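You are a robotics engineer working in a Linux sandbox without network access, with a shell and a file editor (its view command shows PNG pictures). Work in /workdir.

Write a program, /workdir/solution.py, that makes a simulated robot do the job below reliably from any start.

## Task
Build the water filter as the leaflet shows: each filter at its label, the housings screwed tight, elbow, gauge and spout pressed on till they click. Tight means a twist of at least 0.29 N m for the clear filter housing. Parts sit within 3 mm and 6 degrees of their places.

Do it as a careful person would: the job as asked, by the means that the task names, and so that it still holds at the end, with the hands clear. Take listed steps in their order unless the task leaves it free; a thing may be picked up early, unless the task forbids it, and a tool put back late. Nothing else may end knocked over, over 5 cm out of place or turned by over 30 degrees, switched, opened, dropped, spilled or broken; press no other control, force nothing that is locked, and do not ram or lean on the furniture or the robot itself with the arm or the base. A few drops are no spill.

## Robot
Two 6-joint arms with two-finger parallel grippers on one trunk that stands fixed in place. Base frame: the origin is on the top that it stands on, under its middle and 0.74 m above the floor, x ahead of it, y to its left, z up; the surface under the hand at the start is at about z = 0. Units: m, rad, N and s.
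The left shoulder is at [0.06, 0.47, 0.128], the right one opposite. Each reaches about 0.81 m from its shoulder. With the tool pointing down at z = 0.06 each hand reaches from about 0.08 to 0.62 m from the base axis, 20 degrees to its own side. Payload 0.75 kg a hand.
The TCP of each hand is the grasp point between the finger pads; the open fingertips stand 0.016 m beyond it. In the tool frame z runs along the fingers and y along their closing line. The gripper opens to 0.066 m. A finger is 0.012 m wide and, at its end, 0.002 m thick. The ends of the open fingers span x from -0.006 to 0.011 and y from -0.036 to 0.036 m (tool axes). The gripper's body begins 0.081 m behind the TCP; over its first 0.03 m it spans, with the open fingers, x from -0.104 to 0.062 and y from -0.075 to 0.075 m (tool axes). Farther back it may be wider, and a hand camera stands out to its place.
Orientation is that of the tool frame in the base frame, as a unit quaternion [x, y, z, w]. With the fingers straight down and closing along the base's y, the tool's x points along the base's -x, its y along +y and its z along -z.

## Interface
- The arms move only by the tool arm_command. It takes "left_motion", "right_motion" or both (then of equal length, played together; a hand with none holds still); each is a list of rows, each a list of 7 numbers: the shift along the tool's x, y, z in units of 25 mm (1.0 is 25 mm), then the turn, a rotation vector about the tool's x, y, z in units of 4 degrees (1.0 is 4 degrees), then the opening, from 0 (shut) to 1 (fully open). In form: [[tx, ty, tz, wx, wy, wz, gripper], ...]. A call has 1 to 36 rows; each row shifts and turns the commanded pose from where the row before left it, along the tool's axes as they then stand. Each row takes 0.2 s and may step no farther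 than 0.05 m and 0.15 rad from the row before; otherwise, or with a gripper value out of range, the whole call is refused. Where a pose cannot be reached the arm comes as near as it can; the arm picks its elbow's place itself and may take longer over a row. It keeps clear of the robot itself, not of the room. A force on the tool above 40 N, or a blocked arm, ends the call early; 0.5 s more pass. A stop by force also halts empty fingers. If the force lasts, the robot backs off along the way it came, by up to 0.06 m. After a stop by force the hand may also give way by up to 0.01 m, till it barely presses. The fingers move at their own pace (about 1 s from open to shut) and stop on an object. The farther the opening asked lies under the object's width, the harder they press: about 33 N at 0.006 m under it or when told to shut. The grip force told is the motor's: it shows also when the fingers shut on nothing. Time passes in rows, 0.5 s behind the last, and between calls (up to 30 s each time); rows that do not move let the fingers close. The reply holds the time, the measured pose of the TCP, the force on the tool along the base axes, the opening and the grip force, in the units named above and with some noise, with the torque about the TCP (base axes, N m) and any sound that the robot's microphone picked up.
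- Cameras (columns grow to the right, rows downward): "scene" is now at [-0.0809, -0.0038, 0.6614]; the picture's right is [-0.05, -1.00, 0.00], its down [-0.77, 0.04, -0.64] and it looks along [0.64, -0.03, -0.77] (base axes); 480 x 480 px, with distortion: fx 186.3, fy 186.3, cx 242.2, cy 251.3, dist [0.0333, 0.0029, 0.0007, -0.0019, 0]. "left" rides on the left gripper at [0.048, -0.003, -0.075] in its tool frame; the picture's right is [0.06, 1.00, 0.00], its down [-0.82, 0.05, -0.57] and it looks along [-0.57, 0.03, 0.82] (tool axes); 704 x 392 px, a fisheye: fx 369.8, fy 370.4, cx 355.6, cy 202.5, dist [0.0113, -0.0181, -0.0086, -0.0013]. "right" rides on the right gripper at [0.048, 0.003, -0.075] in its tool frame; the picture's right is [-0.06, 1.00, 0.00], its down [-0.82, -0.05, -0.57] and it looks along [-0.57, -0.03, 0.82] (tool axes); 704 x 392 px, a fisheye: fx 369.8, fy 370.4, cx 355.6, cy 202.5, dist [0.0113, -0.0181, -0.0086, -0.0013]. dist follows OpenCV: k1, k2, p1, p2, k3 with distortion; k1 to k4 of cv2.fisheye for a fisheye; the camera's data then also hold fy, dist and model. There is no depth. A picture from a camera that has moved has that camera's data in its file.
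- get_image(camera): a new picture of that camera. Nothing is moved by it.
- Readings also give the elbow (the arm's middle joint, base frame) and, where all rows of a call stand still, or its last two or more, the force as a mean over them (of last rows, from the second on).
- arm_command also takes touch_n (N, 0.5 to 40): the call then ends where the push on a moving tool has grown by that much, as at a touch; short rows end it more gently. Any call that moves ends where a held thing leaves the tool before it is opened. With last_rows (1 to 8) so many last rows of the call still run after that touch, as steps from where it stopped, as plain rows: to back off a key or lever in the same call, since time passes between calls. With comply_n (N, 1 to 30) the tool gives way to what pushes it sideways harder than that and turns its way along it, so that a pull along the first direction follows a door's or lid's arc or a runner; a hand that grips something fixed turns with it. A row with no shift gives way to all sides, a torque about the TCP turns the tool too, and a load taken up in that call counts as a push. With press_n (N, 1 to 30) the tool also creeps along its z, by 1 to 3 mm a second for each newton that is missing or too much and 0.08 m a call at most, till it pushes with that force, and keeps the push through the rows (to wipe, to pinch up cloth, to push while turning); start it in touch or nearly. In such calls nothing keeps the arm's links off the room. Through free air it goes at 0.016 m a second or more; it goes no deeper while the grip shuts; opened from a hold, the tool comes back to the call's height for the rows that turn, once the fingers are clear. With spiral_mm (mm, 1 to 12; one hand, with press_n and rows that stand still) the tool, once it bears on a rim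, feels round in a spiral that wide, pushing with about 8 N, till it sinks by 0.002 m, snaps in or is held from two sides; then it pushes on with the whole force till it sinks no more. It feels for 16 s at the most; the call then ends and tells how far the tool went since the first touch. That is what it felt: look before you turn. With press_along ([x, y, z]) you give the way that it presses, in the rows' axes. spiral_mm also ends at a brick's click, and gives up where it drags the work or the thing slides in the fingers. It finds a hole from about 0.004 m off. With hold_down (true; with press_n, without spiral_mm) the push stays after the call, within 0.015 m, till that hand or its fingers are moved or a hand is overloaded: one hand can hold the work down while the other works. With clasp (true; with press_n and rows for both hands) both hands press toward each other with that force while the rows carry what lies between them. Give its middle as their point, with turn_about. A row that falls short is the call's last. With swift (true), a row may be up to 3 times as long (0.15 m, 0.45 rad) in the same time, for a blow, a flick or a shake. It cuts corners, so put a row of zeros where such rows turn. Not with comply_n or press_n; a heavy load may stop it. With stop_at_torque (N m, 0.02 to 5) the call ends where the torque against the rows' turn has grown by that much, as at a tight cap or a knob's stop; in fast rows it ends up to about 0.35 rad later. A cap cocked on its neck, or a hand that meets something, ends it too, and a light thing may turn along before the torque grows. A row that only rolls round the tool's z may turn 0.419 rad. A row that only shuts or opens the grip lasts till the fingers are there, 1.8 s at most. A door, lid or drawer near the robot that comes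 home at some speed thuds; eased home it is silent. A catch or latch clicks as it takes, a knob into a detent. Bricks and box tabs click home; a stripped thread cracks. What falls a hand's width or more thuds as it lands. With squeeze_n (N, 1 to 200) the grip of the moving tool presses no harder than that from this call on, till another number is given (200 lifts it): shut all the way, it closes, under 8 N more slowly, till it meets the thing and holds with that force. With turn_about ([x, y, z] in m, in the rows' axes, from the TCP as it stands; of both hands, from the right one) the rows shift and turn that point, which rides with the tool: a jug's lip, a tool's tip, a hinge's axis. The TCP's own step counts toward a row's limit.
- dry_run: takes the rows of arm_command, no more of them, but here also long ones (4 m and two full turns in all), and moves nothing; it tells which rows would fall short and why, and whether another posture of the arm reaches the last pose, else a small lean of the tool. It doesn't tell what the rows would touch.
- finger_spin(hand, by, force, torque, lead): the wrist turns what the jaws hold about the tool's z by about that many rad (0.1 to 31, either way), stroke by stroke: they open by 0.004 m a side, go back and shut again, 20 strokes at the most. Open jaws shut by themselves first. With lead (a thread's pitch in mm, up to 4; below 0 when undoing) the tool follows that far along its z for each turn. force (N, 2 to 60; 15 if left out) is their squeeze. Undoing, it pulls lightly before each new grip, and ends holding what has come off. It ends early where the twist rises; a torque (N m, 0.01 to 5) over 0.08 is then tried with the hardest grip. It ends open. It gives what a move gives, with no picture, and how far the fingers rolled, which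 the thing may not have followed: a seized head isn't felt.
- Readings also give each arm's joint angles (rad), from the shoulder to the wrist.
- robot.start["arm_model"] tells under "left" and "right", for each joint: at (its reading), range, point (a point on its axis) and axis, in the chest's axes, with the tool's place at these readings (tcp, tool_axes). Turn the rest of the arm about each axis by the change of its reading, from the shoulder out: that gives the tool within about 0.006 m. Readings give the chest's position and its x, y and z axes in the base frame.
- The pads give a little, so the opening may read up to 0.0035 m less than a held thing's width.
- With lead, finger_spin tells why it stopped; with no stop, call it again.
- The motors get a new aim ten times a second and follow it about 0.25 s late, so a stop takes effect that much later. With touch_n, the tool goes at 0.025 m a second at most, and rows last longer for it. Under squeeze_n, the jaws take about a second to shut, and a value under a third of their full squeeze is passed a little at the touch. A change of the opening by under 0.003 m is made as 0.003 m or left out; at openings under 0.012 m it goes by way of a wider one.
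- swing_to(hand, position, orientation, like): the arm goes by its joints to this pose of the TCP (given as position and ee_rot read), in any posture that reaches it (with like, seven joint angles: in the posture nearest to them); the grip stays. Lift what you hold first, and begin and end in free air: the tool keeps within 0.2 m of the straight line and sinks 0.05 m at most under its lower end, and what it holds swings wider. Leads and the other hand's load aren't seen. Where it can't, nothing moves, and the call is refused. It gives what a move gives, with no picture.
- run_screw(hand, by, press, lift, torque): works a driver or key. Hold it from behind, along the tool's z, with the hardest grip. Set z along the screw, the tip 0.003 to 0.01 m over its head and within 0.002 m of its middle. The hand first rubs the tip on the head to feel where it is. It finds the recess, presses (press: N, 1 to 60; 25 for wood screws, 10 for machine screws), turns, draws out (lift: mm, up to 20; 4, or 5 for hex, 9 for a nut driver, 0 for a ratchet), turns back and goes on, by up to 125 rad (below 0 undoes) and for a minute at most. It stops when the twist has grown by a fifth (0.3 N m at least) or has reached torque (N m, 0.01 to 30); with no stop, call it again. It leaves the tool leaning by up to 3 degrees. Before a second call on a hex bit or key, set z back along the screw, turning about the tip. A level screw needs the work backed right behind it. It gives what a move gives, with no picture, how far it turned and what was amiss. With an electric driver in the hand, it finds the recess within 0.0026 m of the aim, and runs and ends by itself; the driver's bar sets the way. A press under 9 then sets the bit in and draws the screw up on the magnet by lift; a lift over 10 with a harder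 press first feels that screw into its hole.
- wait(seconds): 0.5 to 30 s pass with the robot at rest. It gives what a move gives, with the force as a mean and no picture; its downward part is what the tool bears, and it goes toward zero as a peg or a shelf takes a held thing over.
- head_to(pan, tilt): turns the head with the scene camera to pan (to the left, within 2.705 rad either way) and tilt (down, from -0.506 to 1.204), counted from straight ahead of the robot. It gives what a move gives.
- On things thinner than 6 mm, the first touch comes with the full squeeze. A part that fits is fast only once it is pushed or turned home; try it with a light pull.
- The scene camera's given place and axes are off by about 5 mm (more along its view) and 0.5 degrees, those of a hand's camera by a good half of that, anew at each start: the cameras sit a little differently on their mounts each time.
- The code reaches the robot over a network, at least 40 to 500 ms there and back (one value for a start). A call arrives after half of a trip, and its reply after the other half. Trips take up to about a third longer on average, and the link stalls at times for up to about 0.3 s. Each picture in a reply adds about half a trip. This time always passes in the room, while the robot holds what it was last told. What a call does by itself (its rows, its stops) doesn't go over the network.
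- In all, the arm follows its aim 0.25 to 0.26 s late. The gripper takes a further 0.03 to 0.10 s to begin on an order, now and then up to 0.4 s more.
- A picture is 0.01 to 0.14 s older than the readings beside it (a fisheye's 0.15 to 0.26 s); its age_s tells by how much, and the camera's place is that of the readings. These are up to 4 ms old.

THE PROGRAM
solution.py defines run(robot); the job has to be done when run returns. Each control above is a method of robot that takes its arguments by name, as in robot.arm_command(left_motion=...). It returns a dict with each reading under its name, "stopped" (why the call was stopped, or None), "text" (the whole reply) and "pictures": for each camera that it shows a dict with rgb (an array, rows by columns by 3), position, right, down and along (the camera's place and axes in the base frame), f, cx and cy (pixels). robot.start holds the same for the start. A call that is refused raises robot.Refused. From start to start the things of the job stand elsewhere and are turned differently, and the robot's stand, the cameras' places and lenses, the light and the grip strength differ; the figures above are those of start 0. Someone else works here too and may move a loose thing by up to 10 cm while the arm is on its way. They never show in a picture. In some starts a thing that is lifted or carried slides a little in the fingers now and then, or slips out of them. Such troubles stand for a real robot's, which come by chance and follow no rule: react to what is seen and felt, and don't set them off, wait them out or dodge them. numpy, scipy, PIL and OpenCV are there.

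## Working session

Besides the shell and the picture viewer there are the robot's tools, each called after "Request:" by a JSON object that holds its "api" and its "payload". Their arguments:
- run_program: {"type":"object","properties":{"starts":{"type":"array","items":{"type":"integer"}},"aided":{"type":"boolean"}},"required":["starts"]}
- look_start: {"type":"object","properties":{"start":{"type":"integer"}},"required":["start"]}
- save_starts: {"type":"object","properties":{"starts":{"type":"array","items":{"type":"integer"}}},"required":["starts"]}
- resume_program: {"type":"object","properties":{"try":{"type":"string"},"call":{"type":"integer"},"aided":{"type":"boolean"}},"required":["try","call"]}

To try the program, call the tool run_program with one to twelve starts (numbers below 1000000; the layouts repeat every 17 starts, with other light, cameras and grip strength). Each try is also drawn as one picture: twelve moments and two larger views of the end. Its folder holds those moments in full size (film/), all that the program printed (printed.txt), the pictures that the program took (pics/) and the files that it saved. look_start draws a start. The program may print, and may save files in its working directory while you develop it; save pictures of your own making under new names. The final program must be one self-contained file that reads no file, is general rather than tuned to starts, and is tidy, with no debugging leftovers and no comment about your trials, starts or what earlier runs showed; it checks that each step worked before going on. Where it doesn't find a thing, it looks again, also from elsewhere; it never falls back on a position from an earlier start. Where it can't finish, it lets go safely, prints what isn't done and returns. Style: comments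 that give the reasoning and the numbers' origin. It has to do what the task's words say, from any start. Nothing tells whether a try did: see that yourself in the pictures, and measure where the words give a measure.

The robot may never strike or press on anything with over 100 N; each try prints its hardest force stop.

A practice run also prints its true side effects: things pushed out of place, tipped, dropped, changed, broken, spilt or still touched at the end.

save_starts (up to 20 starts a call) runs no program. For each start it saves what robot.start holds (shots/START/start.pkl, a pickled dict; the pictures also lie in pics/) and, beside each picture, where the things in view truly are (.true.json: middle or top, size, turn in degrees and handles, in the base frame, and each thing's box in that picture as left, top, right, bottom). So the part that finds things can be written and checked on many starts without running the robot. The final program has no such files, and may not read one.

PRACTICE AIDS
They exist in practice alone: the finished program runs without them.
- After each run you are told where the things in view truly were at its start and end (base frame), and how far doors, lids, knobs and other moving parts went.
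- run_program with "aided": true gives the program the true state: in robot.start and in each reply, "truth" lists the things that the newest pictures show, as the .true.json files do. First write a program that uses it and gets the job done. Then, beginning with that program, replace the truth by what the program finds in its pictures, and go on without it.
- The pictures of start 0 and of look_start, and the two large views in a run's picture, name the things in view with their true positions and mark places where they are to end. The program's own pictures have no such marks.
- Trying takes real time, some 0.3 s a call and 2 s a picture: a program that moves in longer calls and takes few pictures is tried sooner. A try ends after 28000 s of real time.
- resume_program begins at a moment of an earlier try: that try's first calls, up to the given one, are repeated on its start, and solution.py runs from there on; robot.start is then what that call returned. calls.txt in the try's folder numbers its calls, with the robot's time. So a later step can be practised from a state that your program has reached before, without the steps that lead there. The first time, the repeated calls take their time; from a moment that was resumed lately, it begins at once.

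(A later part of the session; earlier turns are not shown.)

```bash
cd /workdir && cat src/10_geom.py src/20_shapes.py
```

```text
import collections
import copy
import itertools

import cv2
import numpy as np
from scipy.optimize import least_squares
from scipy.spatial.transform import Rotation

MM = 0.001
DEG = np.pi / 180
UP = np.array([0.0, 0.0, 1.0])


# ------------------------------------------------------------------ poses
# A pose is a 4 x 4 matrix; the helpers also take stacks of them.

def shift(x=0.0, y=0.0, z=0.0):
    xyz = np.stack(np.broadcast_arrays(x, y, z), -1)
    pose = np.tile(np.eye(4), xyz.shape[:-1] + (1, 1))
    pose[..., :3, 3] = xyz
    return pose


def turn(axis, angle):
    i, j = {"x": (1, 2), "y": (2, 0), "z": (0, 1)}[axis]
    pose = np.tile(np.eye(4), np.shape(angle) + (1, 1))
    pose[..., i, i] = pose[..., j, j] = np.cos(angle)
    pose[..., j, i] = np.sin(angle)
    pose[..., i, j] = -np.sin(angle)
    return pose


def inverse(pose):
    return np.linalg.inv(pose)


def apply(pose, points):
    return np.asarray(points) @ np.swapaxes(pose[..., :3, :3], -1, -2) + pose[..., None, :3, 3]


def from_vector(vector):
    """The pose of a shift and a rotation vector."""
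    pose = shift(*vector[:3])
    pose[:3, :3] = cv2.Rodrigues(np.array(vector[3:6], float))[0]
    return pose


def to_vector(pose):
    return np.r_[pose[:3, 3], Rotation.from_matrix(pose[:3, :3]).as_rotvec()]


def blend(start, end, share):
    return start @ from_vector(to_vector(inverse(start) @ end) * share)


def yaw_of(pose):
    return np.arctan2(pose[1, 0], pose[0, 0])


def lean_of(pose):
    return np.arccos(np.clip(pose[2, 2], -1, 1))


def upright(pose):
    return shift(*pose[:3, 3]) @ turn("z", yaw_of(pose))


def on_table(pose):
    return shift(*pose[:2, 3]) @ turn("z", yaw_of(pose))


def wrap(angle):
    return (angle + np.pi) % (2 * np.pi) - np.pi


def norm(vectors):
    return np.linalg.norm(vectors, axis=-1)


def unit(vectors):
    return vectors / (norm(vectors)[..., None] + 1e-12)


def lattice(*axes):
    """All combinations of the values, one a row."""
    return np.stack(np.meshgrid(*axes, indexing="ij"), -1).reshape(-1, len(axes)).astype(float)


# ------------------------------------------------------------------ shapes
# Sizes are given in mm; they were measured in close pictures of the parts and of the gripper.
# Each thing has its origin in the middle of its foot and z along its axis.

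# How the inside of an edge differs from its outside, as weights on log(red, green, blue).
# Such ratios don't change with exposure or colour cast.
BLUE, RED, ANY = np.array([-1.0, 0, 1]), np.array([1.0, -1, 0]), np.zeros(3)
LIGHT, DARK = np.ones(3) / 3, -np.ones(3) / 3


def edge(points, along, outward, fan, contrast, radius=0.0):
    """Samples of an edge, one a row. It is an outline where the line of sight grazes its
    rounding (radius) at a normal that lies within fan degrees of outward."""
    rows = np.zeros((len(points), 14))
    rows[:, 0:3], rows[:, 3:6], rows[:, 6:9] = np.array(points) * MM, along, outward
    rows[:, 9], rows[:, 10], rows[:, 11:] = radius * MM, np.cos(fan * DEG), contrast
    return rows


def rim(radius, z, face, contrast, count=24, rounding=0.0):
    """A top (face 1), bottom (-1) or painted (0) circle; a radius below 0 makes it a hole's."""
    angle = (np.arange(count) + 0.5) * 2 * np.pi / count
    radial = np.c_[np.cos(angle), np.sin(angle), 0 * angle]
    return edge(radial * (radius - rounding) + [0, 0, z - face * rounding], np.cross(UP, radial),
                unit(radial + face * UP), 45 if face else 90, contrast, rounding)


def tube(points, radius, contrast):
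    along = unit(np.gradient(np.array(points, float), axis=0))
    return np.vstack([edge(points, side * along, 0, 180, contrast, radius) for side in (1, -1)])


def wall(radius, low, high, contrast, count=4):
    return tube(np.linspace([0, 0, low], [0, 0, high], count), radius, contrast)


def border(corners, face, contrast, step, rounding=0.0):
    """The sides of a polygon whose corners run anticlockwise as seen from above."""
    sides = []
    for start, end in zip(np.array(corners, float), np.roll(corners, -1, 0)):
        outward = unit(np.cross(end - start, UP))
        points = np.linspace(start, end, int(norm(end - start) / step) + 2)[1:-1]
        sides.append(edge(points - rounding * (outward + face * UP), unit(end - start),
                          unit(outward + face * UP), 45 if face else 90, contrast, rounding))
    return np.vstack(sides)


def oblong(x, y, half_x, half_y, z):
    return [(x + i * half_x, y + j * half_y, z) for i, j in ((-1, -1), (1, -1), (1, 1), (-1, 1))]


def put(pose, rows):
    rows = rows.copy()
    rows[:, :9] = (rows[:, :9].reshape(-1, 3) @ pose[:3, :3].T).reshape(-1, 9)
    rows[:, :3] += pose[:3, 3]
    return rows


def box(x, y, z, pose=np.eye(4)):
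    """A solid is a pose and (half sizes, radius of its upright corners)."""
    spans = np.array([x, y, z]) * MM
    return pose @ shift(*spans.mean(1)), np.r_[np.ptp(spans, axis=1) / 2, 0]


def rod(start, end, radius):
    start, end = np.array(start) * MM, np.array(end) * MM
    x, y, z = unit(end - start)
    pose = shift(*(start + end) / 2) @ turn("z", np.arctan2(y, x)) @ turn("y", np.arccos(z))
    return pose, np.array([radius * MM, radius * MM, norm(end - start) / 2, radius * MM])


def post(radius, low, high, x=0.0, y=0.0):
    return rod((x, y, low), (x, y, high), radius)


def distance(points, solids, within=0.06):
    """Signed distance from each point to the nearest solid, cut off at within."""
    flat = np.ascontiguousarray(points.reshape(-1, 3).T)
    nearest = np.full(flat.shape[1], within)
    if solids and len(nearest):
        poses, sizes = (np.array(column) for column in zip(*solids))
        extent = (np.abs(poses[:, :3, :3]) @ sizes[:, :3, None])[..., 0] + within
        close = (poses[:, :3, 3] + extent > flat.min(1)) & (poses[:, :3, 3] - extent < flat.max(1))
        for pose, size in zip(inverse(poses[close.all(1)]), sizes[close.all(1)]):
            over = np.abs(pose[:3, :3] @ flat + pose[:3, 3:]) - size[:3, None]
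            near = np.flatnonzero(over.max(0) < within)
            x, y, z = over[:, near]
            side = corner_distance(x + size[3], y + size[3]) - size[3]
            nearest[near] = np.minimum(nearest[near], corner_distance(side, z))
    return nearest.reshape(points.shape[:-1])


def corner_distance(a, b):
    return np.hypot(np.maximum(a, 0), np.maximum(b, 0)) + np.minimum(np.maximum(a, b), 0)


def skin(solids, step=12 * MM):
    """Points on the surfaces of solids."""
    points = []
    for pose, size in solids:
        grid = lattice(*[np.linspace(-1, 1, int(2 * half / step) + 2) for half in size[:3]])
        grid = grid[np.abs(grid).max(1) == 1]
        if size[3]:
            grid[:, :2] *= (np.abs(grid[:, :2]).max(1) / (norm(grid[:, :2]) + 1e-9))[:, None]
        points.append(apply(pose, grid * size[:3]))
    return np.vstack(points)


OPEN = 0.066
TIP = 14.5 * MM                                        # where the fingers end, found by touch
PAD = np.array([2.5, 0, 11]) * MM                      # the middle of the pads' ends
TILTS = np.array([0, 15, 30, 45, 60])                  # a hand that leans back reaches farther
AZIMUTH_STEP = 15 * DEG
AROUND = turn("z", np.arange(24) * AZIMUTH_STEP)


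def pinch(point, azimuth, tilt, sideways=0, pad=PAD):
    """The tool's pose with its pads at a point (mm), leaning back and sideways (degrees)."""
    return (shift(*np.multiply(point, MM)) @ turn("z", azimuth * DEG) @ turn("x", sideways * DEG)
            @ turn("y", np.pi - tilt * DEG) @ shift(*-np.array(pad)))


Pinch = collections.namedtuple("Pinch", "point width azimuth sideways cost", defaults=(0, 0, 0))


class Kind:
    """What a sort of thing looks like, what room it takes, and how it may be gripped.

    core: the edges that are the same however it is turned; rest: the others.
    opaque: the solids that hide things, if not all. lean: how far it may lean in its tray.
    pinches: each makes a grip with each tilt, and holds from these sides (indices of AROUND).
    play: how much wider than the thing the fingers come and go.
    """

    def __init__(self, core, rest, solids, pinches=(), tilts=TILTS, sides=range(24), play=20,
                 opaque=None, lean=0.5):
        self.core = np.vstack(core) if core else None
        self.edges = np.vstack(core + rest)
        self.round, self.lean = not rest, lean
        self.solids = solids
        self.opaque = solids if opaque is None else opaque
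        self.height = self.edges[:, 2].max()
        if pinches:
            grips = list(itertools.product(pinches, tilts))
            self.skin, self.sides = skin(solids), np.array(sides)
            self.grips = np.array([pinch(p.point, p.azimuth, tilt, p.sideways) for p, tilt in grips])
            self.widths = np.array([p.width * MM for p, _ in grips])
            self.gaps = np.minimum(self.widths + play * MM, OPEN)
            self.awkward = np.array([p.cost + (tilt - tilts[0]) / 20 for p, tilt in grips])
            # No corner of a fingertip may reach more than 1 mm below the thing's foot.
            lowest = apply(self.grips, [[8 * MM, 0, TIP]])[:, 0, 2]
            self.grips[:, 2, 3] += np.maximum(-1 * MM - lowest, 0)


PLATE, SOCKET, PIN, NIPPLE = 34, 52, 68, 48            # heights on the base, from the table
SOCKETS = [(-90, 0), (0, 0), (90, 0)]                  # its origin is under the middle socket
LABELS = [(-121, -49), (-31, -49), (59, -49)]          # the coloured squares
NIPPLES = [(-170, 18), (-170, -32), (170, 0)]          # IN, GAUGE, OUT


def stud(x, y, radius, top, count):
    return put(shift(x * MM, y * MM), np.vstack([
        rim(radius, top, 1, BLUE, count, 1.5), rim(radius, PLATE, -1, BLUE, count),
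        wall(radius, PLATE + 6, top - 3, BLUE, 3)]))


BASE = Kind(
    [stud(0, 0, 23.2, SOCKET, 32)],
    [stud(x, y, 23.2, SOCKET, 32) for x, y in SOCKETS[::2]]
    + [stud(x, y, 5, NIPPLE, 10) for x, y in NIPPLES]
    + [border(oblong(x, y, 7.3, 7.3, PLATE), 0, DARK, 3.5) for x, y in LABELS]
    + [border(oblong(0, -12, 200, 55, z), face, BLUE, 9, 4) for z, face in ((PLATE, 1), (7.3, -1))],
    [box((-200, 200), (-67, 43), (0, PLATE))]
    + [post(radius, PLATE, top, x, y) for x, y in SOCKETS for radius, top in ((23, SOCKET), (6, PIN))]
    + [post(5, PLATE, NIPPLE, x, y) for x, y in NIPPLES])

CORD = AROUND[::2, :3, 0] * 26.25 + [0, 0, 2]
RING = Kind(
    [rim(radius, z, face, DARK, 24, 1.9) for radius in (29, -23.7) for z, face in ((4, 1), (0, -1))],
    [], [post(28.5, 0, 4)], [Pinch((0, y, 2), 4.5) for y in (-26.25, 26.25)], play=11,
    opaque=[rod(a, b, 4) for a, b in zip(CORD, np.roll(CORD, 1, 0))])

FILTER = Kind(
    [rim(19.3, 100, 1, LIGHT, 32, 2), rim(7, 98, 0, DARK, 16), wall(19, 8, 92, ANY, 10),
     rim(19.2, 0, -1, ANY, 24, 2)],
    [], [post(19, 0, 100)], [Pinch((0, 0, 80), 37)])

COLLAR = np.vstack([rim(28.7, 19, 1, BLUE, 32), wall(28.7, 3, 16, BLUE)])
HOUSING = Kind(
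    [COLLAR, rim(28.7, 0, -1, BLUE, 40), wall(27.2, 35, 112, ANY, 8), rim(27.2, 122, 1, ANY, 24, 6)],
    [], [post(28.5, 0, 19), post(27, 19, 122)], [Pinch((-2.5, 0, 100), 54)], opaque=[post(28.5, 0, 19)])

ELBOW_ARM = shift(z=27.7 * MM) @ turn("y", -np.pi / 2)
ELBOW = Kind(
    [rim(6.1, 36, 1, LIGHT, 12), rim(8.3, 33.5, 1, LIGHT, 20), wall(8.3, 22, 31, LIGHT, 3),
     rim(11.1, 19.2, 1, LIGHT, 16, 1), wall(11.1, 3, 15, ANY, 3), rim(11.1, 0, -1, ANY, 12)],
    [put(ELBOW_ARM, np.vstack([wall(7, 11, 22, LIGHT, 6), rim(5.5, 27.5, 1, BLUE, 20),
                               rim(-5.5, 23.5, 0, BLUE, 20)]))],
    [post(11, 0, 19), post(8.3, 19, 33.5), rod((0, 0, 27.7), (-23, 0, 27.7), 7),
     rod((0, 0, 27.7), (-27, 0, 27.7), 5.5), post(6, 33, 36)],
    [Pinch((0, 0, 28), 16.5, azimuth) for azimuth in (0, 180)]                    # by its head
    + [Pinch((-9.25, 0, 28), 35.5, azimuth, cost=0.5) for azimuth in (90, 270)]   # end to end
    + [Pinch((-15, 0, 27), 14, 0, sideways, 1) for sideways in (-20, 20)],        # by its arm
    sides=[0])

DIAL = [turn("z", (225 - 27 * k) * DEG) for k in range(11)]        # the needle rests on the first
GAUGE = Kind(
    [rim(18.2, 35.8, 0, LIGHT, 28), rim(1.9, 36, 0, DARK, 8), rim(20, 23, -1, ANY, 20),
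     wall(11, 3, 18, ANY), rim(11, 0, -1, ANY, 12)],
    [put(DIAL[0], border(oblong(9, 0, 6, 0.5, 36), 0, RED, 1.6))]
    + [put(tick, border(oblong(15.5, 0, 1.5, 0.4, 35.5), 0, DARK, 2)) for tick in DIAL[1:]],
    [post(11, 0, 23), post(20, 23, 36)], [Pinch((0, 0, 29), 38.5)])

NECK = [(0, -36 + 36 * np.cos(a), 151 + 36 * np.sin(a)) for a in np.linspace(0, np.pi, 19)]
NECK += [(0, -72, 145), (0, -72, 139)]
SPOUT = Kind(
    [wall(11, 3, 38, ANY, 6), rim(11, 0, -1, ANY, 16), rim(11, 42, 1, ANY, 16),
     wall(4.2, 50, 144, ANY, 14)],
    [tube(NECK, 4.2, ANY)],
    [post(11, 0, 43), post(4.2, 43, 151)] + [rod(a, b, 4.5) for a, b in zip(NECK[::4], NECK[4::4])],
    [Pinch((3, 0, z), 8, cost=cost) for z, cost in ((56, 0), (100, 1.5), (138, 2.5))],
    tilts=(55, 65, 75), sides=range(-14, 3), lean=3)   # from the side, but not the neck's


def tray(half_x, half_y, height):
    walls = [box((-half_x, half_x), (y - 2, y + 2), (0, height)) for y in (2 - half_y, half_y - 2)]
    walls += [box((x - 2, x + 2), (-half_y, half_y), (0, height)) for x in (2 - half_x, half_x - 2)]
    return Kind([], [border(oblong(0, 0, half_x, half_y, height / 2), 0, BLUE, 20)], walls)


LEFT_TRAY, RIGHT_TRAY = tray(140, 110, 13), tray(140, 100, 20)

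# The leaflet leans back on an easel; its origin is under the middle of the easel.
LEAFLET = Kind(
    [], [border([(-96, -210, 2), (30, -210, 265), (30, 210, 265), (-96, 210, 2)], 0, LIGHT, 25)],
    [box((0, 150), (-215, 215), (0, 297), shift(-0.102) @ turn("y", 25.5 * DEG))])

# The gripper in the tool's frame: rail, camera, side box with its bracket, motor, wrist.
HAND = [box((-20, 21), (-76, 76), (-100, -74)), box((21, 64), (-12, 12), (-93, -72)),
        box((-112, -62), (-24, 24), (-141, -95)), box((-62, -40), (-14, 14), (-135, -110)),
        box((-40, 15), (-25, 25), (-140, -86)), post(42, -232, -140)]
# Sections of a finger: z, then its span in x, and in y counted from its pad outward.
FINGER = np.array([[14.5, -3, 8, 0, 2.5], [-10, -14, 17, 2, 13], [-42, -27, 29, 5, 25],
                   [-74, -21, 21, 5, 25]]) * MM


def finger(side, gap):
    """Points on the left (side 1) or right (-1) finger."""
    heights = np.array([14.5, 8, 0, -10, -21, -32, -42, -53, -64, -74]) * MM
    points = []
    for z in heights:
        x0, x1, y0, y1 = [np.interp(-z, -FINGER[:, 0], column) for column in FINGER.T[1:]]
        across = np.linspace(x0, x1, int((x1 - x0) / (14 * MM)) + 2)
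        points.append(lattice(across, side * (gap / 2 + np.array([y0, y1])), [z]))
    return np.vstack(points)


class Thing:
    def __init__(self, name, kind, pose=None):
        self.name, self.kind, self.pose = name, kind, pose
        self.stood = None                              # where it was picked up

    @property
    def place(self):
        return self.pose[:3, 3]

    def solids(self, opaque=False):
        solids = self.kind.opaque if opaque else self.kind.solids
        return [] if self.pose is None else [(self.pose @ pose, size) for pose, size in solids]
```

```bash
cd /workdir && cat src/30_arm.py
```

```text
# ------------------------------------------------------------------ arms

ROW_UNITS = np.repeat([25 * MM, 4 * DEG], 3)
HAND_SKIN = np.vstack([skin(HAND[:2], 14 * MM), skin(HAND[2:], 24 * MM)])


class Trouble(Exception):
    """Something didn't go as planned; the step is tried again from how things then stand."""


class Link:
    """The robot, with its latest readings and whether it has heard a click."""

    def __init__(self, robot):
        self.robot = robot
        self.state = dict(robot.start)
        self.clicked = False

    def call(self, name, **arguments):
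        try:
            reply = getattr(self.robot, name)(**arguments)
        except self.robot.Refused as refusal:
            raise Trouble(f"a call was refused: {refusal}") from refusal
        self.state.update(reply)
        self.clicked |= any(line.startswith("heard") and ("snap" in line or "click" in line)
                            for line in reply["text"].splitlines())
        return reply


def camera_pose(picture):
    pose = shift(*picture["position"])
    axes = np.array([picture["right"], picture["down"], picture["along"]]).T
    pose[:3, :3] = Rotation.from_matrix(axes).as_matrix()
    return pose


def rows_for(step):
    """A step of the tool as one row, or as several where one may not go that far."""
    vector = np.round(to_vector(step), 7)
    if norm(vector[:3]) < 0.049 and norm(vector[3:]) < (0.148 if vector[:5].any() else 0.415):
        return [vector / ROW_UNITS]
    half = from_vector(vector / 2)
    return rows_for(half) + rows_for(inverse(half) @ step)


class Arm:
    """One arm: its kinematics, their calibration, the room it takes and its basic moves.

    Joints: waist, shoulder, elbow, forearm roll, wrist pitch, wrist roll, the rolls counted
    as on the right arm. Poses given to and by an Arm are true ones, not the motors' readings.
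    errors: 6 joint offsets, the shoulder's shift and turn, the camera's shift and turn.
    """

    STIFFNESS = np.array([65, 215, 410, 52, 75, 9.0])  # N m / rad, measured against a fixed grip

    def __init__(self, link, side):
        self.link, self.side = link, side
        model = link.state["arm_model"][side]
        real = [0, 1, 3, 4, 5, 6]                      # the third joint listed cannot move
        points = np.array(model["point"]) + link.state["chest position"]
        way = model["axis"][0][2]
        self.real, self.sign = real, np.array([way, 1, 1, way, 1, way])
        self.ends = np.array(model["range"])[real] + [0.02, -0.02]
        self.shoulder = points[1]
        self.upper = norm(points[3] - points[1])
        self.fore = norm(points[5] - points[3])
        self.hand = norm(np.array(model["tcp"]) - model["point"][5])
        waist = way * model["at"][0]
        out = (points[3] - points[1]) @ [np.cos(waist), np.sin(waist), 0]
        self.crook = np.arctan2(out, points[3, 2] - points[1, 2]) - model["at"][1]
        # Plans keep short of the joints' ends, of a straight elbow and of where the wrist flips.
        self.limits = self.ends + [0.08, -0.08]
        self.limits[2:5] = [self.crook + 0.28, 2.6], [-2.4, 2.4], [0.3, 2.1]
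        tool = self.chain(np.array(model["at"])[real] * self.sign)[-1]
        self.mount = inverse(tool) @ camera_pose(link.state["pictures"][side])
        self.errors = np.zeros(18)
        self.gap = OPEN                                # as commanded
        self.slack = np.zeros(6)                       # command less reading less sag
        self.held, self.hold, self.grip = None, None, None   # what, its pose in the tool, how

    # ---- kinematics

    def chain(self, q):
        """Poses of elbow, wrist and tool as the motors would read them."""
        q = np.moveaxis(q, -1, 0)
        elbow = (shift(*self.shoulder) @ turn("z", q[0]) @ turn("y", q[1] + self.crook)
                 @ shift(z=self.upper))
        wrist = elbow @ turn("y", q[2] - self.crook) @ shift(z=self.fore)
        tool = wrist @ turn("z", q[3]) @ turn("y", q[4]) @ turn("z", q[5]) @ shift(z=self.hand)
        return elbow, wrist, tool

    def unchain(self, tool, least_bend=0.0):
        """Inverse of chain, elbow up. A pose out of reach is drawn in at the same height."""
        x, y, z = np.moveaxis(tool[..., :3, 3] - self.hand * tool[..., :3, 2] - self.shoulder, -1, 0)
        squares, product = self.upper ** 2 + self.fore ** 2, 2 * self.upper * self.fore
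        bend = np.arccos(np.clip((x * x + y * y + z * z - squares) / product, -1, np.cos(least_bend)))
        span = np.sqrt(squares + product * np.cos(bend))
        waist = np.arctan2(y, x)
        lean = (np.arccos(np.minimum(z / span, 1))
                - np.arctan2(self.fore * np.sin(bend), self.upper + self.fore * np.cos(bend)))
        rest = turn("y", -lean - bend) @ turn("z", -waist) @ tool
        return np.stack([waist, lean - self.crook, bend + self.crook,
                         np.arctan2(rest[..., 1, 2], rest[..., 0, 2]),
                         np.arccos(np.clip(rest[..., 2, 2], -1, 1)),
                         np.arctan2(rest[..., 2, 1], -rest[..., 2, 0])], -1)

    def root(self):
        return shift(*self.shoulder) @ from_vector(self.errors[6:12]) @ shift(*-self.shoulder)

    def tool_at(self, q):
        return self.root() @ self.chain(q + self.errors[:6])[-1]

    def eye(self):
        """The camera's pose in the tool's frame."""
        return shift(*self.errors[12:15]) @ self.mount @ from_vector(np.r_[0, 0, 0, self.errors[15:]])

    def joints_near(self, tool):
        """Joint readings that put the tool as near to that pose as it comes."""
        return np.clip(self.unchain(inverse(self.root()) @ tool, 0.18) - self.errors[:6], *self.ends.T)

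    def joints_for(self, tool):
        """Joint readings that put the tool there; NaN where no plan should count on it."""
        q = self.joints_near(tool)
        allowed = ((q > self.limits[:, 0]) & (q < self.limits[:, 1])).all(-1, keepdims=True)
        return np.where(allowed, q, np.nan)

    # ---- readings

    def reading(self, name):
        return np.array(self.link.state[f"{self.side}_{name}"])

    @property
    def q(self):
        """Joint angles; the position reading has finer steps than the angles, so it is used."""
        tool = self.chain(self.reading("joint angles")[self.real] * self.sign)[-1]
        tool[:3, 3] = self.reading("position")
        return self.unchain(tool)

    @property
    def tool(self):
        return self.tool_at(self.q)

    def support(self):
        """How hard something bears the hand up. The shoulder's torque tells it to 3 N; the
        force reading as a whole has more of the joints' friction in it."""
        lever = self.reading("position") - self.shoulder
        torque = np.cross(lever, self.reading("wrist_force")) + self.reading("moment")
        return torque @ np.cross(lever, UP) / norm(lever[:2]) ** 2

    # ---- the room it takes

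    def bones(self, q):
        """Shoulder, elbow and wrist points."""
        elbow, wrist, _ = (self.root() @ pose for pose in self.chain(q + self.errors[:6]))
        return self.shoulder + 0 * elbow[..., :3, 3], elbow[..., :3, 3], wrist[..., :3, 3]

    def solids(self, q=None):
        q = self.q if q is None else q
        tool, (shoulder, elbow, wrist) = self.tool_at(q), np.array(self.bones(q)) / MM
        half = self.reading("finger_gap") / 2 / MM
        fingers = [box(x, side * (half + np.array(y)), z) for side in (1, -1) for x, y, z in
                   (((-10, 14), (0, 9), (-10, 14)), ((-25, 27), (3, 23), (-74, -10)))]
        return ([(tool @ pose, size) for pose, size in HAND + fingers]
                + [rod(shoulder, elbow, 50), rod(elbow, wrist, 40)])

    def burdened(self, q=None):
        """Its solids, and those of what it holds."""
        q = self.q if q is None else q
        load = self.held.kind.solids if self.held else []
        return self.solids(q) + [(self.tool_at(q) @ self.hold @ pose, size) for pose, size in load]

    def sees(self, point):
        """Whether a point is well within its camera's picture, and near enough to measure."""
        x, y, z = apply(inverse(self.tool @ self.eye()), [point])[0]
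        return np.hypot(x, y) < 0.6 * z and z < 0.36

    def clearance(self, q, solids, gap=None, load=True):
        """Least distance from arm, hand and load to the solids, for each joint vector."""
        gap = self.reading("finger_gap") if gap is None else gap
        points = np.vstack([finger(1, gap), finger(-1, gap), HAND_SKIN])
        allowance = 5 * MM * (points[:, 2] > 0)        # fingertips are meant to come close
        if load and self.held:
            points = np.vstack([points, apply(self.hold, self.held.kind.skin)])
            allowance = np.pad(allowance, (0, len(points) - len(allowance)))
        shoulder, elbow, wrist = self.bones(q)
        links = np.concatenate([np.linspace((shoulder + elbow) / 2, elbow, 4, axis=-2),
                                np.linspace(elbow, wrist, 10, axis=-2)], -2)
        return np.minimum((distance(apply(self.tool_at(q), points), solids, 0.04) + allowance).min(-1),
                          distance(links, solids, 0.08).min(-1) - 0.04)

    # ---- moves

    def sag(self, q):
        """Command less reading in the middle of the dead band: gravity bends the servos."""
        sag = np.zeros(np.shape(q))
        sag[..., 1] = -0.036 * norm(self.chain(q)[1][..., :2, 3] - self.shoulder[:2])
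        sag[..., 2] = -0.007
        return sag

    def dead_band(self):
        """How far a joint's command must lead before friction lets it move (rad): a little
        under what small steps to and fro show, so as never to overshoot."""
        return np.array([0.002, -0.72 * self.sag(self.q)[1], 0.005, 0.0023, 0.0026, 0.0024])

    def bearing_down(self, q, point, force):
        """The command with which the arm at q pushes straight down at a point."""
        moved = self.tool_at(q + 1e-5 * np.eye(6)) @ inverse(self.tool_at(q))
        sinking = (point[2] - apply(moved, [point])[:, 0, 2]) / 1e-5
        return q + [0, 0.01, 0.002, 0, 0, 0] + force * sinking / self.STIFFNESS

    def send(self, rows, **options):
        """Run rows; gives why they were stopped, or None."""
        rows = [[*map(float, row), self.gap / OPEN] for row in rows]
        for first in range(0, len(rows), 36):
            stopped = self.link.call("arm_command", **{self.side + "_motion": rows[first:first + 36]},
                                     **options)["stopped"]
            if stopped:
                self.slack = np.zeros(6)
                break
        if self.held:
            self.held.pose = self.tool @ self.hold
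        if stopped and "stop_at_torque" not in options:
            raise Trouble(f"the {self.side} arm was stopped: {stopped}")
        return stopped

    def play(self, aims, rest=0, **options):
        """One row for each joint vector in aims, then rows at rest."""
        aims = np.vstack([self.q + self.slack, aims])
        if np.isnan(aims).any():
            raise Trouble(f"out of the {self.side} arm's reach")
        poses = self.chain(aims + self.sag(aims))[-1]
        rows = [row for step in inverse(poses[:-1]) @ poses[1:] for row in rows_for(step)]
        stopped = self.send(rows + [np.zeros(6)] * rest, **options)
        if not stopped:
            self.slack = aims[-1] - self.q
        return stopped

    def follow(self, path, rest=0):
        """Run through joint vectors in free air, leading each joint by its dead band. What
        the joints fall short beyond that, the next move makes up."""
        band, slack, aims = self.dead_band(), self.slack, []
        steps = np.diff(np.vstack([self.q, path]), axis=0)
        for q, step in zip(path, steps):
            slack = np.clip(slack + band * step / 0.001, -band, band)
            aims.append(q + slack)
        self.play(aims, rest)
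        self.slack = np.where(np.abs(steps[-1]) > 0.01, slack, np.clip(self.slack, -band, band))

    def line(self, tool, step=15 * MM, rest=0):
        """Straight move of the tool, so far a row; it is drawn in where the reach ends."""
        start = self.tool
        way = to_vector(inverse(start) @ tool)
        count = int(max(norm(way[:3]) / step, norm(way[3:]) / 0.1)) + 1
        poses = np.array([blend(start, tool, (k + 1) / count) for k in range(count)])
        self.follow(self.joints_near(poses), rest)

    def creep(self, tool, point=PAD, across=1 * MM, height=1.2 * MM, step=np.inf, firm=7):
        """Correct until a point of the tool's frame is where that pose puts it, sinking by at
        most step at a time, or until something bears the hand up with firm newtons.
        Gives how far above its goal the point has stayed."""
        goal = apply(tool, [point])[0]
        for left in range(12, -1, -1):
            miss = apply(self.tool, [point])[0] - goal
            LOG("    creep", miss / MM, "sup %.1f" % self.support(), "bend %.2f" % (self.q[2] - self.crook), self.slack[1:3] * 1000)  #DEV
            if self.support() > firm:
                self.ease()
                break
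            if not left or (abs(miss[2]) < height and norm(miss[:2]) < across):
                break
            aside = miss[:2] * (norm(miss[:2]) < across)
            self.line(shift(*aside, max(miss[2] - step, 0)) @ tool, 4 * MM)
        return miss[2]

    def ease(self):
        """Take back the part of the command that only presses."""
        self.slack = self.bearing_down(self.q, self.tool[:3, 3], self.support()) - self.q
        self.play([self.q])

    def arc(self, centre, angle):
        """Joint vectors that turn the tool about an upright axis, starting where it is."""
        tool = self.tool
        rolling = tool[2, 2] < -np.cos(4 * DEG) and norm(tool[:2, 3] - centre[:2]) < 3 * MM
        angles = np.linspace(0, angle, int(abs(angle) / (0.4 if rolling else 0.12)) + 2)
        if rolling:
            return np.clip(self.q - np.outer(angles, np.eye(6)[5]), *self.ends.T)
        return self.joints_near(shift(*centre) @ turn("z", angles) @ shift(*-centre) @ tool)

    def jaws(self, gap, **options):
        self.gap = gap
        self.send([np.zeros(6)], **options)
        return float(self.reading("finger_gap"))
```

```bash
cd /workdir && cat src/40_room.py
```

```text
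# ------------------------------------------------------------------ ways through the room
# Choices are made by cost: about 1 for a mild drawback, infinite for the impossible.

# The table, the wall behind it, and the scene camera's pole with its foot.
FURNITURE = [box((-200, 750), (-900, 900), (-100, 0)), box((745, 900), (-900, 900), (0, 900)),
             post(62, 0, 35), post(38, 0, 700)]
TALLEST = 200                                          # mm: the spout in its tray
CEILING, RUNG = 0.43, 0.012                            # how high a hand may climb, and in what steps
SWERVES = shift(*np.vstack([np.zeros(3), AROUND[::3, :3, 0] * 8 * MM]).T)
AIM = 22 * DEG                                         # from the tool's z, just over the fingertips


class Room:
    """What is known to stand where, and how the arms get about between it."""

    def __init__(self, robot):
        self.link = Link(robot)
        self.arms = [Arm(self.link, side) for side in ("left", "right")]
        self.things = []
        self.unseen = [box((185, 750), (-600, 600), (0, TALLEST))]    # taken as full till looked at
        self.chance = np.random.default_rng(0)
        self.whim = 0.0                                # noise on all costs, so that retries differ

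    def other(self, arm):
        return self.arms[arm is self.arms[0]]

    def solids(self, *without):
        held = [arm.held for arm in self.arms]
        return FURNITURE + self.unseen + [
            solid for thing in self.things if thing not in (*without, *held) for solid in thing.solids()]

    def effort(self, arm, q):
        """The cost of postures: a long way there, a twisted or straight wrist, a straight elbow."""
        cost = (0.2 * np.abs(q - arm.q).max(-1) + 0.4 * np.abs(q[..., 3])
                + 3 * np.maximum(0.6 - q[..., 4], 0) + 4 * np.maximum(0.6 + arm.crook - q[..., 2], 0)
                + self.whim * self.chance.random(q.shape[:-1]))
        unfolded = norm((arm.bones(q)[2] - arm.shoulder)[..., :2]) > 0.15
        return np.where(unfolded, cost, np.inf)

    def crowd(self, cost, arm, postures, solids, gap=None, least=4 * MM, ample=15 * MM):
        """Add to each cost what the tightest of its postures costs."""
        room = np.where(np.isfinite(cost), ample, 0)
        for q in postures:
            room[np.isnan(q[..., 0])] = 0
            left = room > least
            if left.any():
                room[left] = np.minimum(room[left], arm.clearance(q[left], solids, gap, load=False))
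        return np.where(room > least, cost + 3 * ((ample - room) / (ample - least)) ** 2, np.inf)

    @staticmethod
    def climb(arm, q, solids, gap):
        """Postures from q straight up. Where the end of the reach draws the hand toward
        something, it swerves."""
        path, tool = [q], arm.tool_at(q)
        enough = min(arm.clearance(q, solids, gap), 12 * MM) - 0.5 * MM
        for height in np.arange(tool[2, 3] + RUNG, CEILING, RUNG):
            tool[:3, 3] = *arm.tool_at(path[-1])[:2, 3], height
            choices = arm.joints_near(SWERVES @ tool)
            straight = arm.clearance(choices[0], solids, gap) > enough
            path.append(choices[0 if straight else arm.clearance(choices, solids, gap).argmax()])

    def route(self, arm, goal):
        """Rows of joint angles: up, across as low as is clear, and down; or None."""
        solids, gap = self.solids() + self.other(arm).burdened(), None if arm.held else OPEN
        legs = [self.climb(arm, q, solids, gap) for q in (arm.q, goal)]
        for spare in range(max(map(len, legs)) - 1, -1, -3):
            up, down = (leg[:max(len(leg) - spare, 1)] for leg in legs)
            count = int(np.abs(up[-1] - down[-1]) @ [40, 30, 25, 12, 12, 6]) + 2
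            path = np.vstack([up, np.linspace(up[-1], down[-1], count), down[::-1]])
            room = arm.clearance(path, solids, gap)
            # Going up or down is exact, so 3 mm will do there, or what the start leaves.
            needed = np.repeat([min(3 * MM, room[0] - MM), 15 * MM, 3 * MM], [len(up), count, len(down)])
            if (room >= needed).all() and np.abs(np.diff(path, axis=0)).max() < 0.4:
                return self.pace(arm, path, room)
            why = "%s %.1f" % (np.array([part.min() for part in np.split(room, [len(up), len(up) + count])]) / MM, np.abs(np.diff(path, axis=0)).max())  #DEV
        LOG("  no route", arm.side, why, "from", arm.q, "to", goal, "ends", room[[0, -1]] / MM)  #DEV
        return None

    @staticmethod
    def pace(arm, path, room):
        """Cut a path into rows: within a row's limits, and the shorter the less room there is."""
        tools = arm.tool_at(path)
        steps = np.array([to_vector(step) for step in inverse(tools[:-1]) @ tools[1:]])
        speed = np.clip(np.minimum(room[:-1], room[1:]) / 0.03, 0.35, 1)
        rows = np.max([norm(steps[:, :3]) / 0.038 / speed, norm(steps[:, 3:]) / 0.125,
                       np.abs(np.diff(path, axis=0)).max(1) / 0.16], 0)
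        rows = np.r_[0, np.cumsum(rows + 1e-9)]
        ticks = np.linspace(0, rows[-1], int(rows[-1]) + 2)[1:]
        return np.transpose([np.interp(ticks, rows, joint) for joint in path.T])

    def go(self, arm, goal, rest=2):
        """Move to a posture; the rest at the end outlasts the age of the next picture."""
        path = self.route(arm, goal)
        if path is None:
            self.park(self.other(arm))
            path = self.route(arm, goal)
        self.travel(arm, path, rest)

    @staticmethod
    def travel(arm, path, rest):
        if path is None:
            raise Trouble(f"no clear way for the {arm.side} arm")
        arm.follow(path, rest)
        if norm((arm.tool - arm.tool_at(path[-1]))[:3, 3]) > 0.02:
            raise Trouble(f"the {arm.side} arm fell short")

    def park(self, arm):
        """Straight ahead of its shoulder and over everything, out of the scene camera's way."""
        goal = arm.joints_near(pinch((300, arm.shoulder[1] / MM, 280), 0, 0))
        if np.abs(goal - arm.q).max() > 0.1:
            self.travel(arm, self.route(arm, goal), 0)

    def make_room(self, arm, postures):
        if arm.clearance(np.array(postures), self.other(arm).burdened(), OPEN).min() < 20 * MM:
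            self.park(self.other(arm))

    def face(self, arm, marks, span, elevation, azimuth=None, roll=0, subject=None, coming=()):
        """Point a hand's camera at some marks, from as near to the given span and direction
        (degrees) as can be, clear of the solids that are coming. Gives whether it could."""
        choices = lattice(range(0, 360, 20), (20, 32, 44, 56, 68, 78), (1, 1.25, 1.6))
        around, down, farther = choices.T
        eyes = (shift(*np.mean(marks, 0)) @ turn("z", around * DEG) @ turn("y", (90 + down) * DEG)
                @ shift(z=-span * farther))
        q = arm.joints_for(eyes @ turn("z", roll * DEG) @ turn("y", AIM) @ shift(*-arm.eye()[:3, 3]))
        cost = self.effort(arm, q) + 5 * (farther - 1) + np.abs(down - elevation) / 15
        if azimuth is not None:
            cost += np.abs(wrap((around - azimuth) * DEG)) / (25 * DEG)
        cost = self.crowd(cost, arm, [q], self.solids(), OPEN, 16 * MM, 30 * MM)
        others = self.other(arm).burdened() + list(coming)
        cost = self.crowd(cost, arm, [q], others, OPEN, 25 * MM, 39 * MM)
        left = np.argsort(cost)[:80]
        screens = [solid for thing in self.things if thing is not subject for solid in thing.solids()]
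        sight = in_sight(np.array(marks), eyes[left, None, :3, 3], screens + others).mean(1)
        cost[left] += 10 * (1 - sight)
        for best in sorted(left, key=cost.item)[:6]:
            path = self.route(arm, q[best]) if np.isfinite(cost[best]) else None
            if path is not None:
                LOG("  face", arm.side, choices[best], "cost %.1f" % cost[best])  #DEV
                arm.gap = OPEN
                self.travel(arm, path, 2)
                return True
        LOG("  face", arm.side, "NONE")  #DEV
        return False
```

```bash
cd /workdir && cat src/25_vision.py
```

```text
# ------------------------------------------------------------------ vision
# Things are found by laying their outlines over the pictures: score() tries many poses
# roughly, fit() draws one of them onto the edges to a fraction of a pixel.

class View:
    """A picture, with the true pose of its camera."""

    def __init__(self, picture, pose, fingers=()):
        self.pose = pose
        self.focal = np.float32([picture["f"], picture["fy"]])
        self.centre = np.float32([picture["cx"], picture["cy"]])
        self.dist, self.fisheye = np.float32(picture["dist"]), picture["model"] == "fisheye"
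        # The offset keeps the grain of nearly black pixels from counting as contrast.
        self.colour = cv2.GaussianBlur(picture["rgb"].astype(np.float32), (0, 0), 0.7) + 12
        self.log = np.log(self.colour)
        self.clear = np.zeros(self.colour.shape[:2], np.uint8)
        self.clear[1:-1, 1:-1] = 1
        self.clear = cv2.erode(self.without(fingers).clear, np.ones((5, 5), np.uint8))
        self.screens = []                              # solids of the other arm at that time

    def without(self, hulls):
        """This view, less what lies behind these sets of points."""
        view = copy.copy(self)
        view.clear = self.clear.copy()
        for points in hulls:
            cv2.fillConvexPoly(view.clear, cv2.convexHull(self.project(points).astype(np.int32)), 0)
        return view

    def at(self, pose):
        view = copy.copy(self)
        view.pose = pose
        return view

    def project(self, points):
        return self.pixels(*np.moveaxis((points - self.pose[:3, 3]) @ self.pose[:3, :3], -1, 0))

    def pixels(self, x, y, z):
        k = self.dist
        if self.fisheye:
            off = np.sqrt(x * x + y * y) + 1e-9
            angle = np.arctan2(off, z)
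            s = np.minimum(angle, 1.2) ** 2
            gain = angle * (1 + s * (k[0] + s * (k[1] + s * (k[2] + s * k[3])))) / off
            x, y = x * gain, y * gain
        else:
            x, y = np.clip([x, y] / np.maximum(z, 1e-3), -3, 3)
            s = x * x + y * y
            gain = 1 + s * (k[0] + s * (k[1] + s * k[4]))
            x, y = (x * gain + 2 * k[2] * x * y + k[3] * (s + 2 * x * x),
                    y * gain + 2 * k[3] * x * y + k[2] * (s + 2 * y * y))
        return np.stack([x * self.focal[0] + self.centre[0], y * self.focal[1] + self.centre[1]], -1)


def sample(image, pixels):
    return cv2.remap(image, np.float32(pixels), None, cv2.INTER_LINEAR, None, cv2.BORDER_REPLICATE)


def outline(edges, poses):
    """For a thing at these poses in a camera's frame: the outline's points, its outward normals,
    its tangents (each coordinate x poses x samples), and which samples are outline at all."""
    edges, poses = np.float32(edges), np.float32(poses)
    turned = np.moveaxis(poses[:, :3, :3], 1, 0)
    centre = turned @ edges[:, 0:3].T + poses[:, :3, 3].T[..., None]
    along, outward = turned @ edges[:, 3:6].T, turned @ edges[:, 6:9].T
    back = along * (centre * along).sum(0) - centre
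    span = np.sqrt((back * back).sum(0)) + 1e-6
    back /= span
    side = along[[1, 2, 0]] * back[[2, 0, 1]] - along[[2, 0, 1]] * back[[1, 2, 0]]
    sine = np.minimum(edges[:, 9] / span, 1)
    normal = back * sine + side * np.copysign(np.sqrt(1 - sine ** 2), (side * outward).sum(0) + 1e-6)
    shows = ((normal * outward).sum(0) > edges[:, 10]) & (sine < 0.8)
    return centre + normal * edges[:, 9], normal, along, shows


def score(edges, poses, views, blur):
    """From -1 to 1: how well the contrasts across the outline, probed blur metres to either
    side, are those expected. Contrast along an edge counts against it."""
    if len(poses) > 1000:
        return np.concatenate([score(edges, poses[k:k + 1000], views, blur)
                               for k in range(0, len(poses), 1000)])
    contrast, unsigned = np.float32(edges[:, 11:]), ~edges[:, 11:].any(1)
    total, count = 0, 0.15 * len(edges)
    for view in views:
        point, normal, along, shows = outline(edges, inverse(view.pose) @ poses)
        at = view.pixels(*point)
        out, on = view.pixels(*point + blur * normal) - at, view.pixels(*point + blur * along) - at
        step = sample(view.log, at - out) - sample(view.log, at + out)
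        answer = np.einsum("psc,sc->ps", step, contrast)
        if unsigned.any():
            drift = sample(view.log, at - on) - sample(view.log, at + on)
            answer = np.where(unsigned, (np.abs(step) - np.abs(drift)) @ np.float32(LIGHT), answer)
        shows &= sample(view.clear, at) > 0
        total = total + (np.clip(answer / 0.25, -1, 1) * shows).sum(1)
        count = count + shows.sum(1)
    return total / count


def best_poses(edges, poses, views, blur, count=1):
    """The best few poses. Of very many, most are first weeded out with a part of the edges."""
    if len(poses) > 1500:
        some = edges[np.linspace(0, len(edges) - 1, min(40, len(edges))).astype(int)]
        poses = poses[np.argsort(-score(some, poses, views, blur))[:600]]
    return poses[np.argsort(-score(edges, poses, views, blur))[:count]]


def distinct(poses, apart, count, point=(0, 0, 0)):
    """The first few poses that put a point so far from where all earlier ones put it."""
    chosen = []
    while len(poses) and len(chosen) < count:
        chosen.append(poses[0])
        places = apply(poses, [point])[:, 0]
        poses = poses[norm(places - places[0]) > apart]
    return chosen


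def in_sight(points, eye, solids):
    """Which of the points no solid hides from the eye."""
    shares = np.r_[0.008, 0.014, 0.022, 0.035, np.arange(0.05, 0.9, 0.04)]
    rays = points[..., None, :] + (eye - points)[..., None, :] * shares[:, None]
    return distance(rays, solids, 0.0).min(-1) > -1 * MM


def visible_edges(thing, view, others):
    """The samples of the thing's outline that this view should show."""
    edges = thing.kind.edges
    point, normal, _, shows = outline(edges, (inverse(view.pose) @ thing.pose)[None])
    shows = shows[0] & (sample(view.clear, view.pixels(*point))[0] > 0)
    screens = view.screens + [solid for other in others if other is not thing
                              for solid in other.solids(opaque=True)]
    if not thing.kind.round:
        screens = screens + thing.solids(opaque=True)
    beside = apply(view.pose, (point + 1.2 * MM * normal)[:, 0, shows].T)
    return edges[shows][in_sight(beside, view.pose[:3, 3], screens)]


def find_edges(edges, pose, view, reach):
    """Look up to reach pixels across the outline for the picture's edge. Gives the outline's
    points and normals, its pixels per metre, the edge's offset in pixels, and where one is."""
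    point, normal, along, _ = outline(edges, (inverse(view.pose) @ pose)[None])
    at = view.pixels(*point)[0]
    out = (view.pixels(*point + MM * normal)[0] - at) / MM
    on = unit(view.pixels(*point + MM * along)[0] - at)[:, None]
    steps = np.arange(-reach - 2, reach + 2.1, 0.5)
    line = at[:, None] + unit(out)[:, None] * steps[:, None]
    colour = sum(sample(view.colour, line + k * on) for k in (-1.2, 0, 1.2)) / 3
    slope = norm(colour[:, 5:-3] - colour[:, 3:-5])
    agrees = np.einsum("psc,pc->ps", np.log(colour[:, 1:-7] / colour[:, 7:-1]), edges[:, 11:])
    agrees[~edges[:, 11:].any(1)] = 1
    before, here, after = slope[:, :-2], slope[:, 1:-1], slope[:, 2:]
    steps = steps[5:-5]
    merit = (((here >= before) & (here > after) & (here > 4)) * np.sqrt(here)
             * np.clip(0.5 + agrees[:, 1:-1] / 0.15, 0.25, 1) / (1 + (steps / reach) ** 2))
    best = np.arange(len(edges)), merit.argmax(1)
    bend = np.minimum(before[best] - 2 * here[best] + after[best], -1e-6)
    offset = steps[best[1]] + 0.25 * np.clip((before[best] - after[best]) / bend, -1, 1)
    return (apply(view.pose, point[:, 0].T), normal[:, 0].T @ view.pose[:3, :3].T, norm(out),
            offset, merit[best] > 0)


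def spread(across, height, lean, yaw):
    """How far a pose may be off (mm and degrees), as standard deviations in the base's axes."""
    return np.array([across * MM, across * MM, height * MM, lean * DEG, lean * DEG, yaw * DEG])


def nudge(pose, change):
    """Shift a pose, and turn it about its own origin, along the base's axes."""
    change = np.asarray(change)
    moved = shift(*np.moveaxis(pose[:3, 3] + change[..., :3], -1, 0))
    moved[..., :3, :3] = Rotation.from_rotvec(change[..., 3:]).as_matrix() @ pose[:3, :3]
    return moved


def difference(pose, start):
    """The nudge that takes start to pose."""
    return np.r_[(pose - start)[:3, 3], to_vector(pose @ inverse(start))[3:]]


SCATTER = np.random.default_rng(0).normal(size=(360, 6))


def home_in(edges, pose, views, loose, blurs):
    """A better pose within about loose of this one. Round by round, the best poses are
    scattered less widely and scored more sharply."""
    middle, poses = shift(*edges[:, :3].mean(0)), pose[None]
    for blur in blurs:
        changes = np.array_split(SCATTER * loose * (blur / blurs[0]) ** 1.5, len(poses))
        poses = np.concatenate([poses] + [nudge(pose @ middle, change) @ inverse(middle)
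                                          for pose, change in zip(poses, changes)])
        poses = best_poses(edges, poses, views, blur * MM, 5)
    return poses[0]


def best_turn(kind, pose, views):
    """The turn about its own axis in which a thing that isn't round matches best."""
    turns = pose @ turn("z", np.arange(0, 360, 3) * DEG)
    return best_poses(kind.edges[len(kind.core):], turns, views, (3 if kind is SPOUT else 1.5) * MM)[0]


def fit(subjects, views, others, reaches, eye=spread(1, 0.5, 0.1, 0.1)):
    """Move things onto their edges. subjects: (thing, expected pose, how far it may be off).
    The first camera is taken as right; the others may be off by eye.

    Gives, for the first thing, the share of its visible outline that lies on an edge and its
    pose's covariance; and the cameras' poses.
    """
    things, expected, loose = zip(*subjects)
    views = [view.at(view.pose) for view in views]
    bodies = [*things, *views]
    stiffness = np.concatenate([*loose, eye / 1000] + [eye] * (len(views) - 1)) ** -2.0
    moved = np.concatenate([difference(thing.pose, pose) for thing, pose in zip(things, expected)]
                           + [np.zeros(6)] * len(views))
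    sights = [(t, v, visible_edges(thing, view, others))
              for t, thing in enumerate(things) for v, view in enumerate(views, len(things))]
    sights = [sight for sight in sights if len(sight[2])]
    count = sum(len(edges) for t, _, edges in sights if t == 0)
    if not count:
        return 0.0, np.diag(loose[0] ** 2), [view.pose for view in views]
    for reach in reaches:
        blocks = []
        for t, v, edges in sights:
            point, normal, scale, offset, found = find_edges(edges, bodies[t].pose, bodies[v], reach)
            block = np.zeros((len(edges), len(moved)))
            for index, sign in ((t, 1), (v, -1)):
                lever = np.cross(point - bodies[index].pose[:3, 3], normal)
                block[:, 6 * index:6 * index + 6] = sign * scale[:, None] * np.c_[normal, lever]
            blocks.append((block, offset, found))
        slopes, offset, found = (np.concatenate(column) for column in zip(*blocks))
        change = np.zeros(len(moved))
        for width in np.geomspace(reach, max(reach / 5, 0.7), 5):      # outliers fade out
            weight = found / (1 + ((offset - slopes @ change) / width) ** 2) ** 2
            firmness = slopes.T @ (slopes * weight[:, None]) + np.diag(stiffness)
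            change = np.linalg.solve(firmness, slopes.T @ (weight * offset) - stiffness * moved)
        moved += change
        for body, step in zip(bodies, change.reshape(-1, 6)):
            body.pose = nudge(body.pose, step)
    on_edge = found & (np.abs(offset - slopes @ change) < 1.2)
    return on_edge[:count].sum() / (count + 4), inverse(firmness)[:6, :6], [v.pose for v in views]
```

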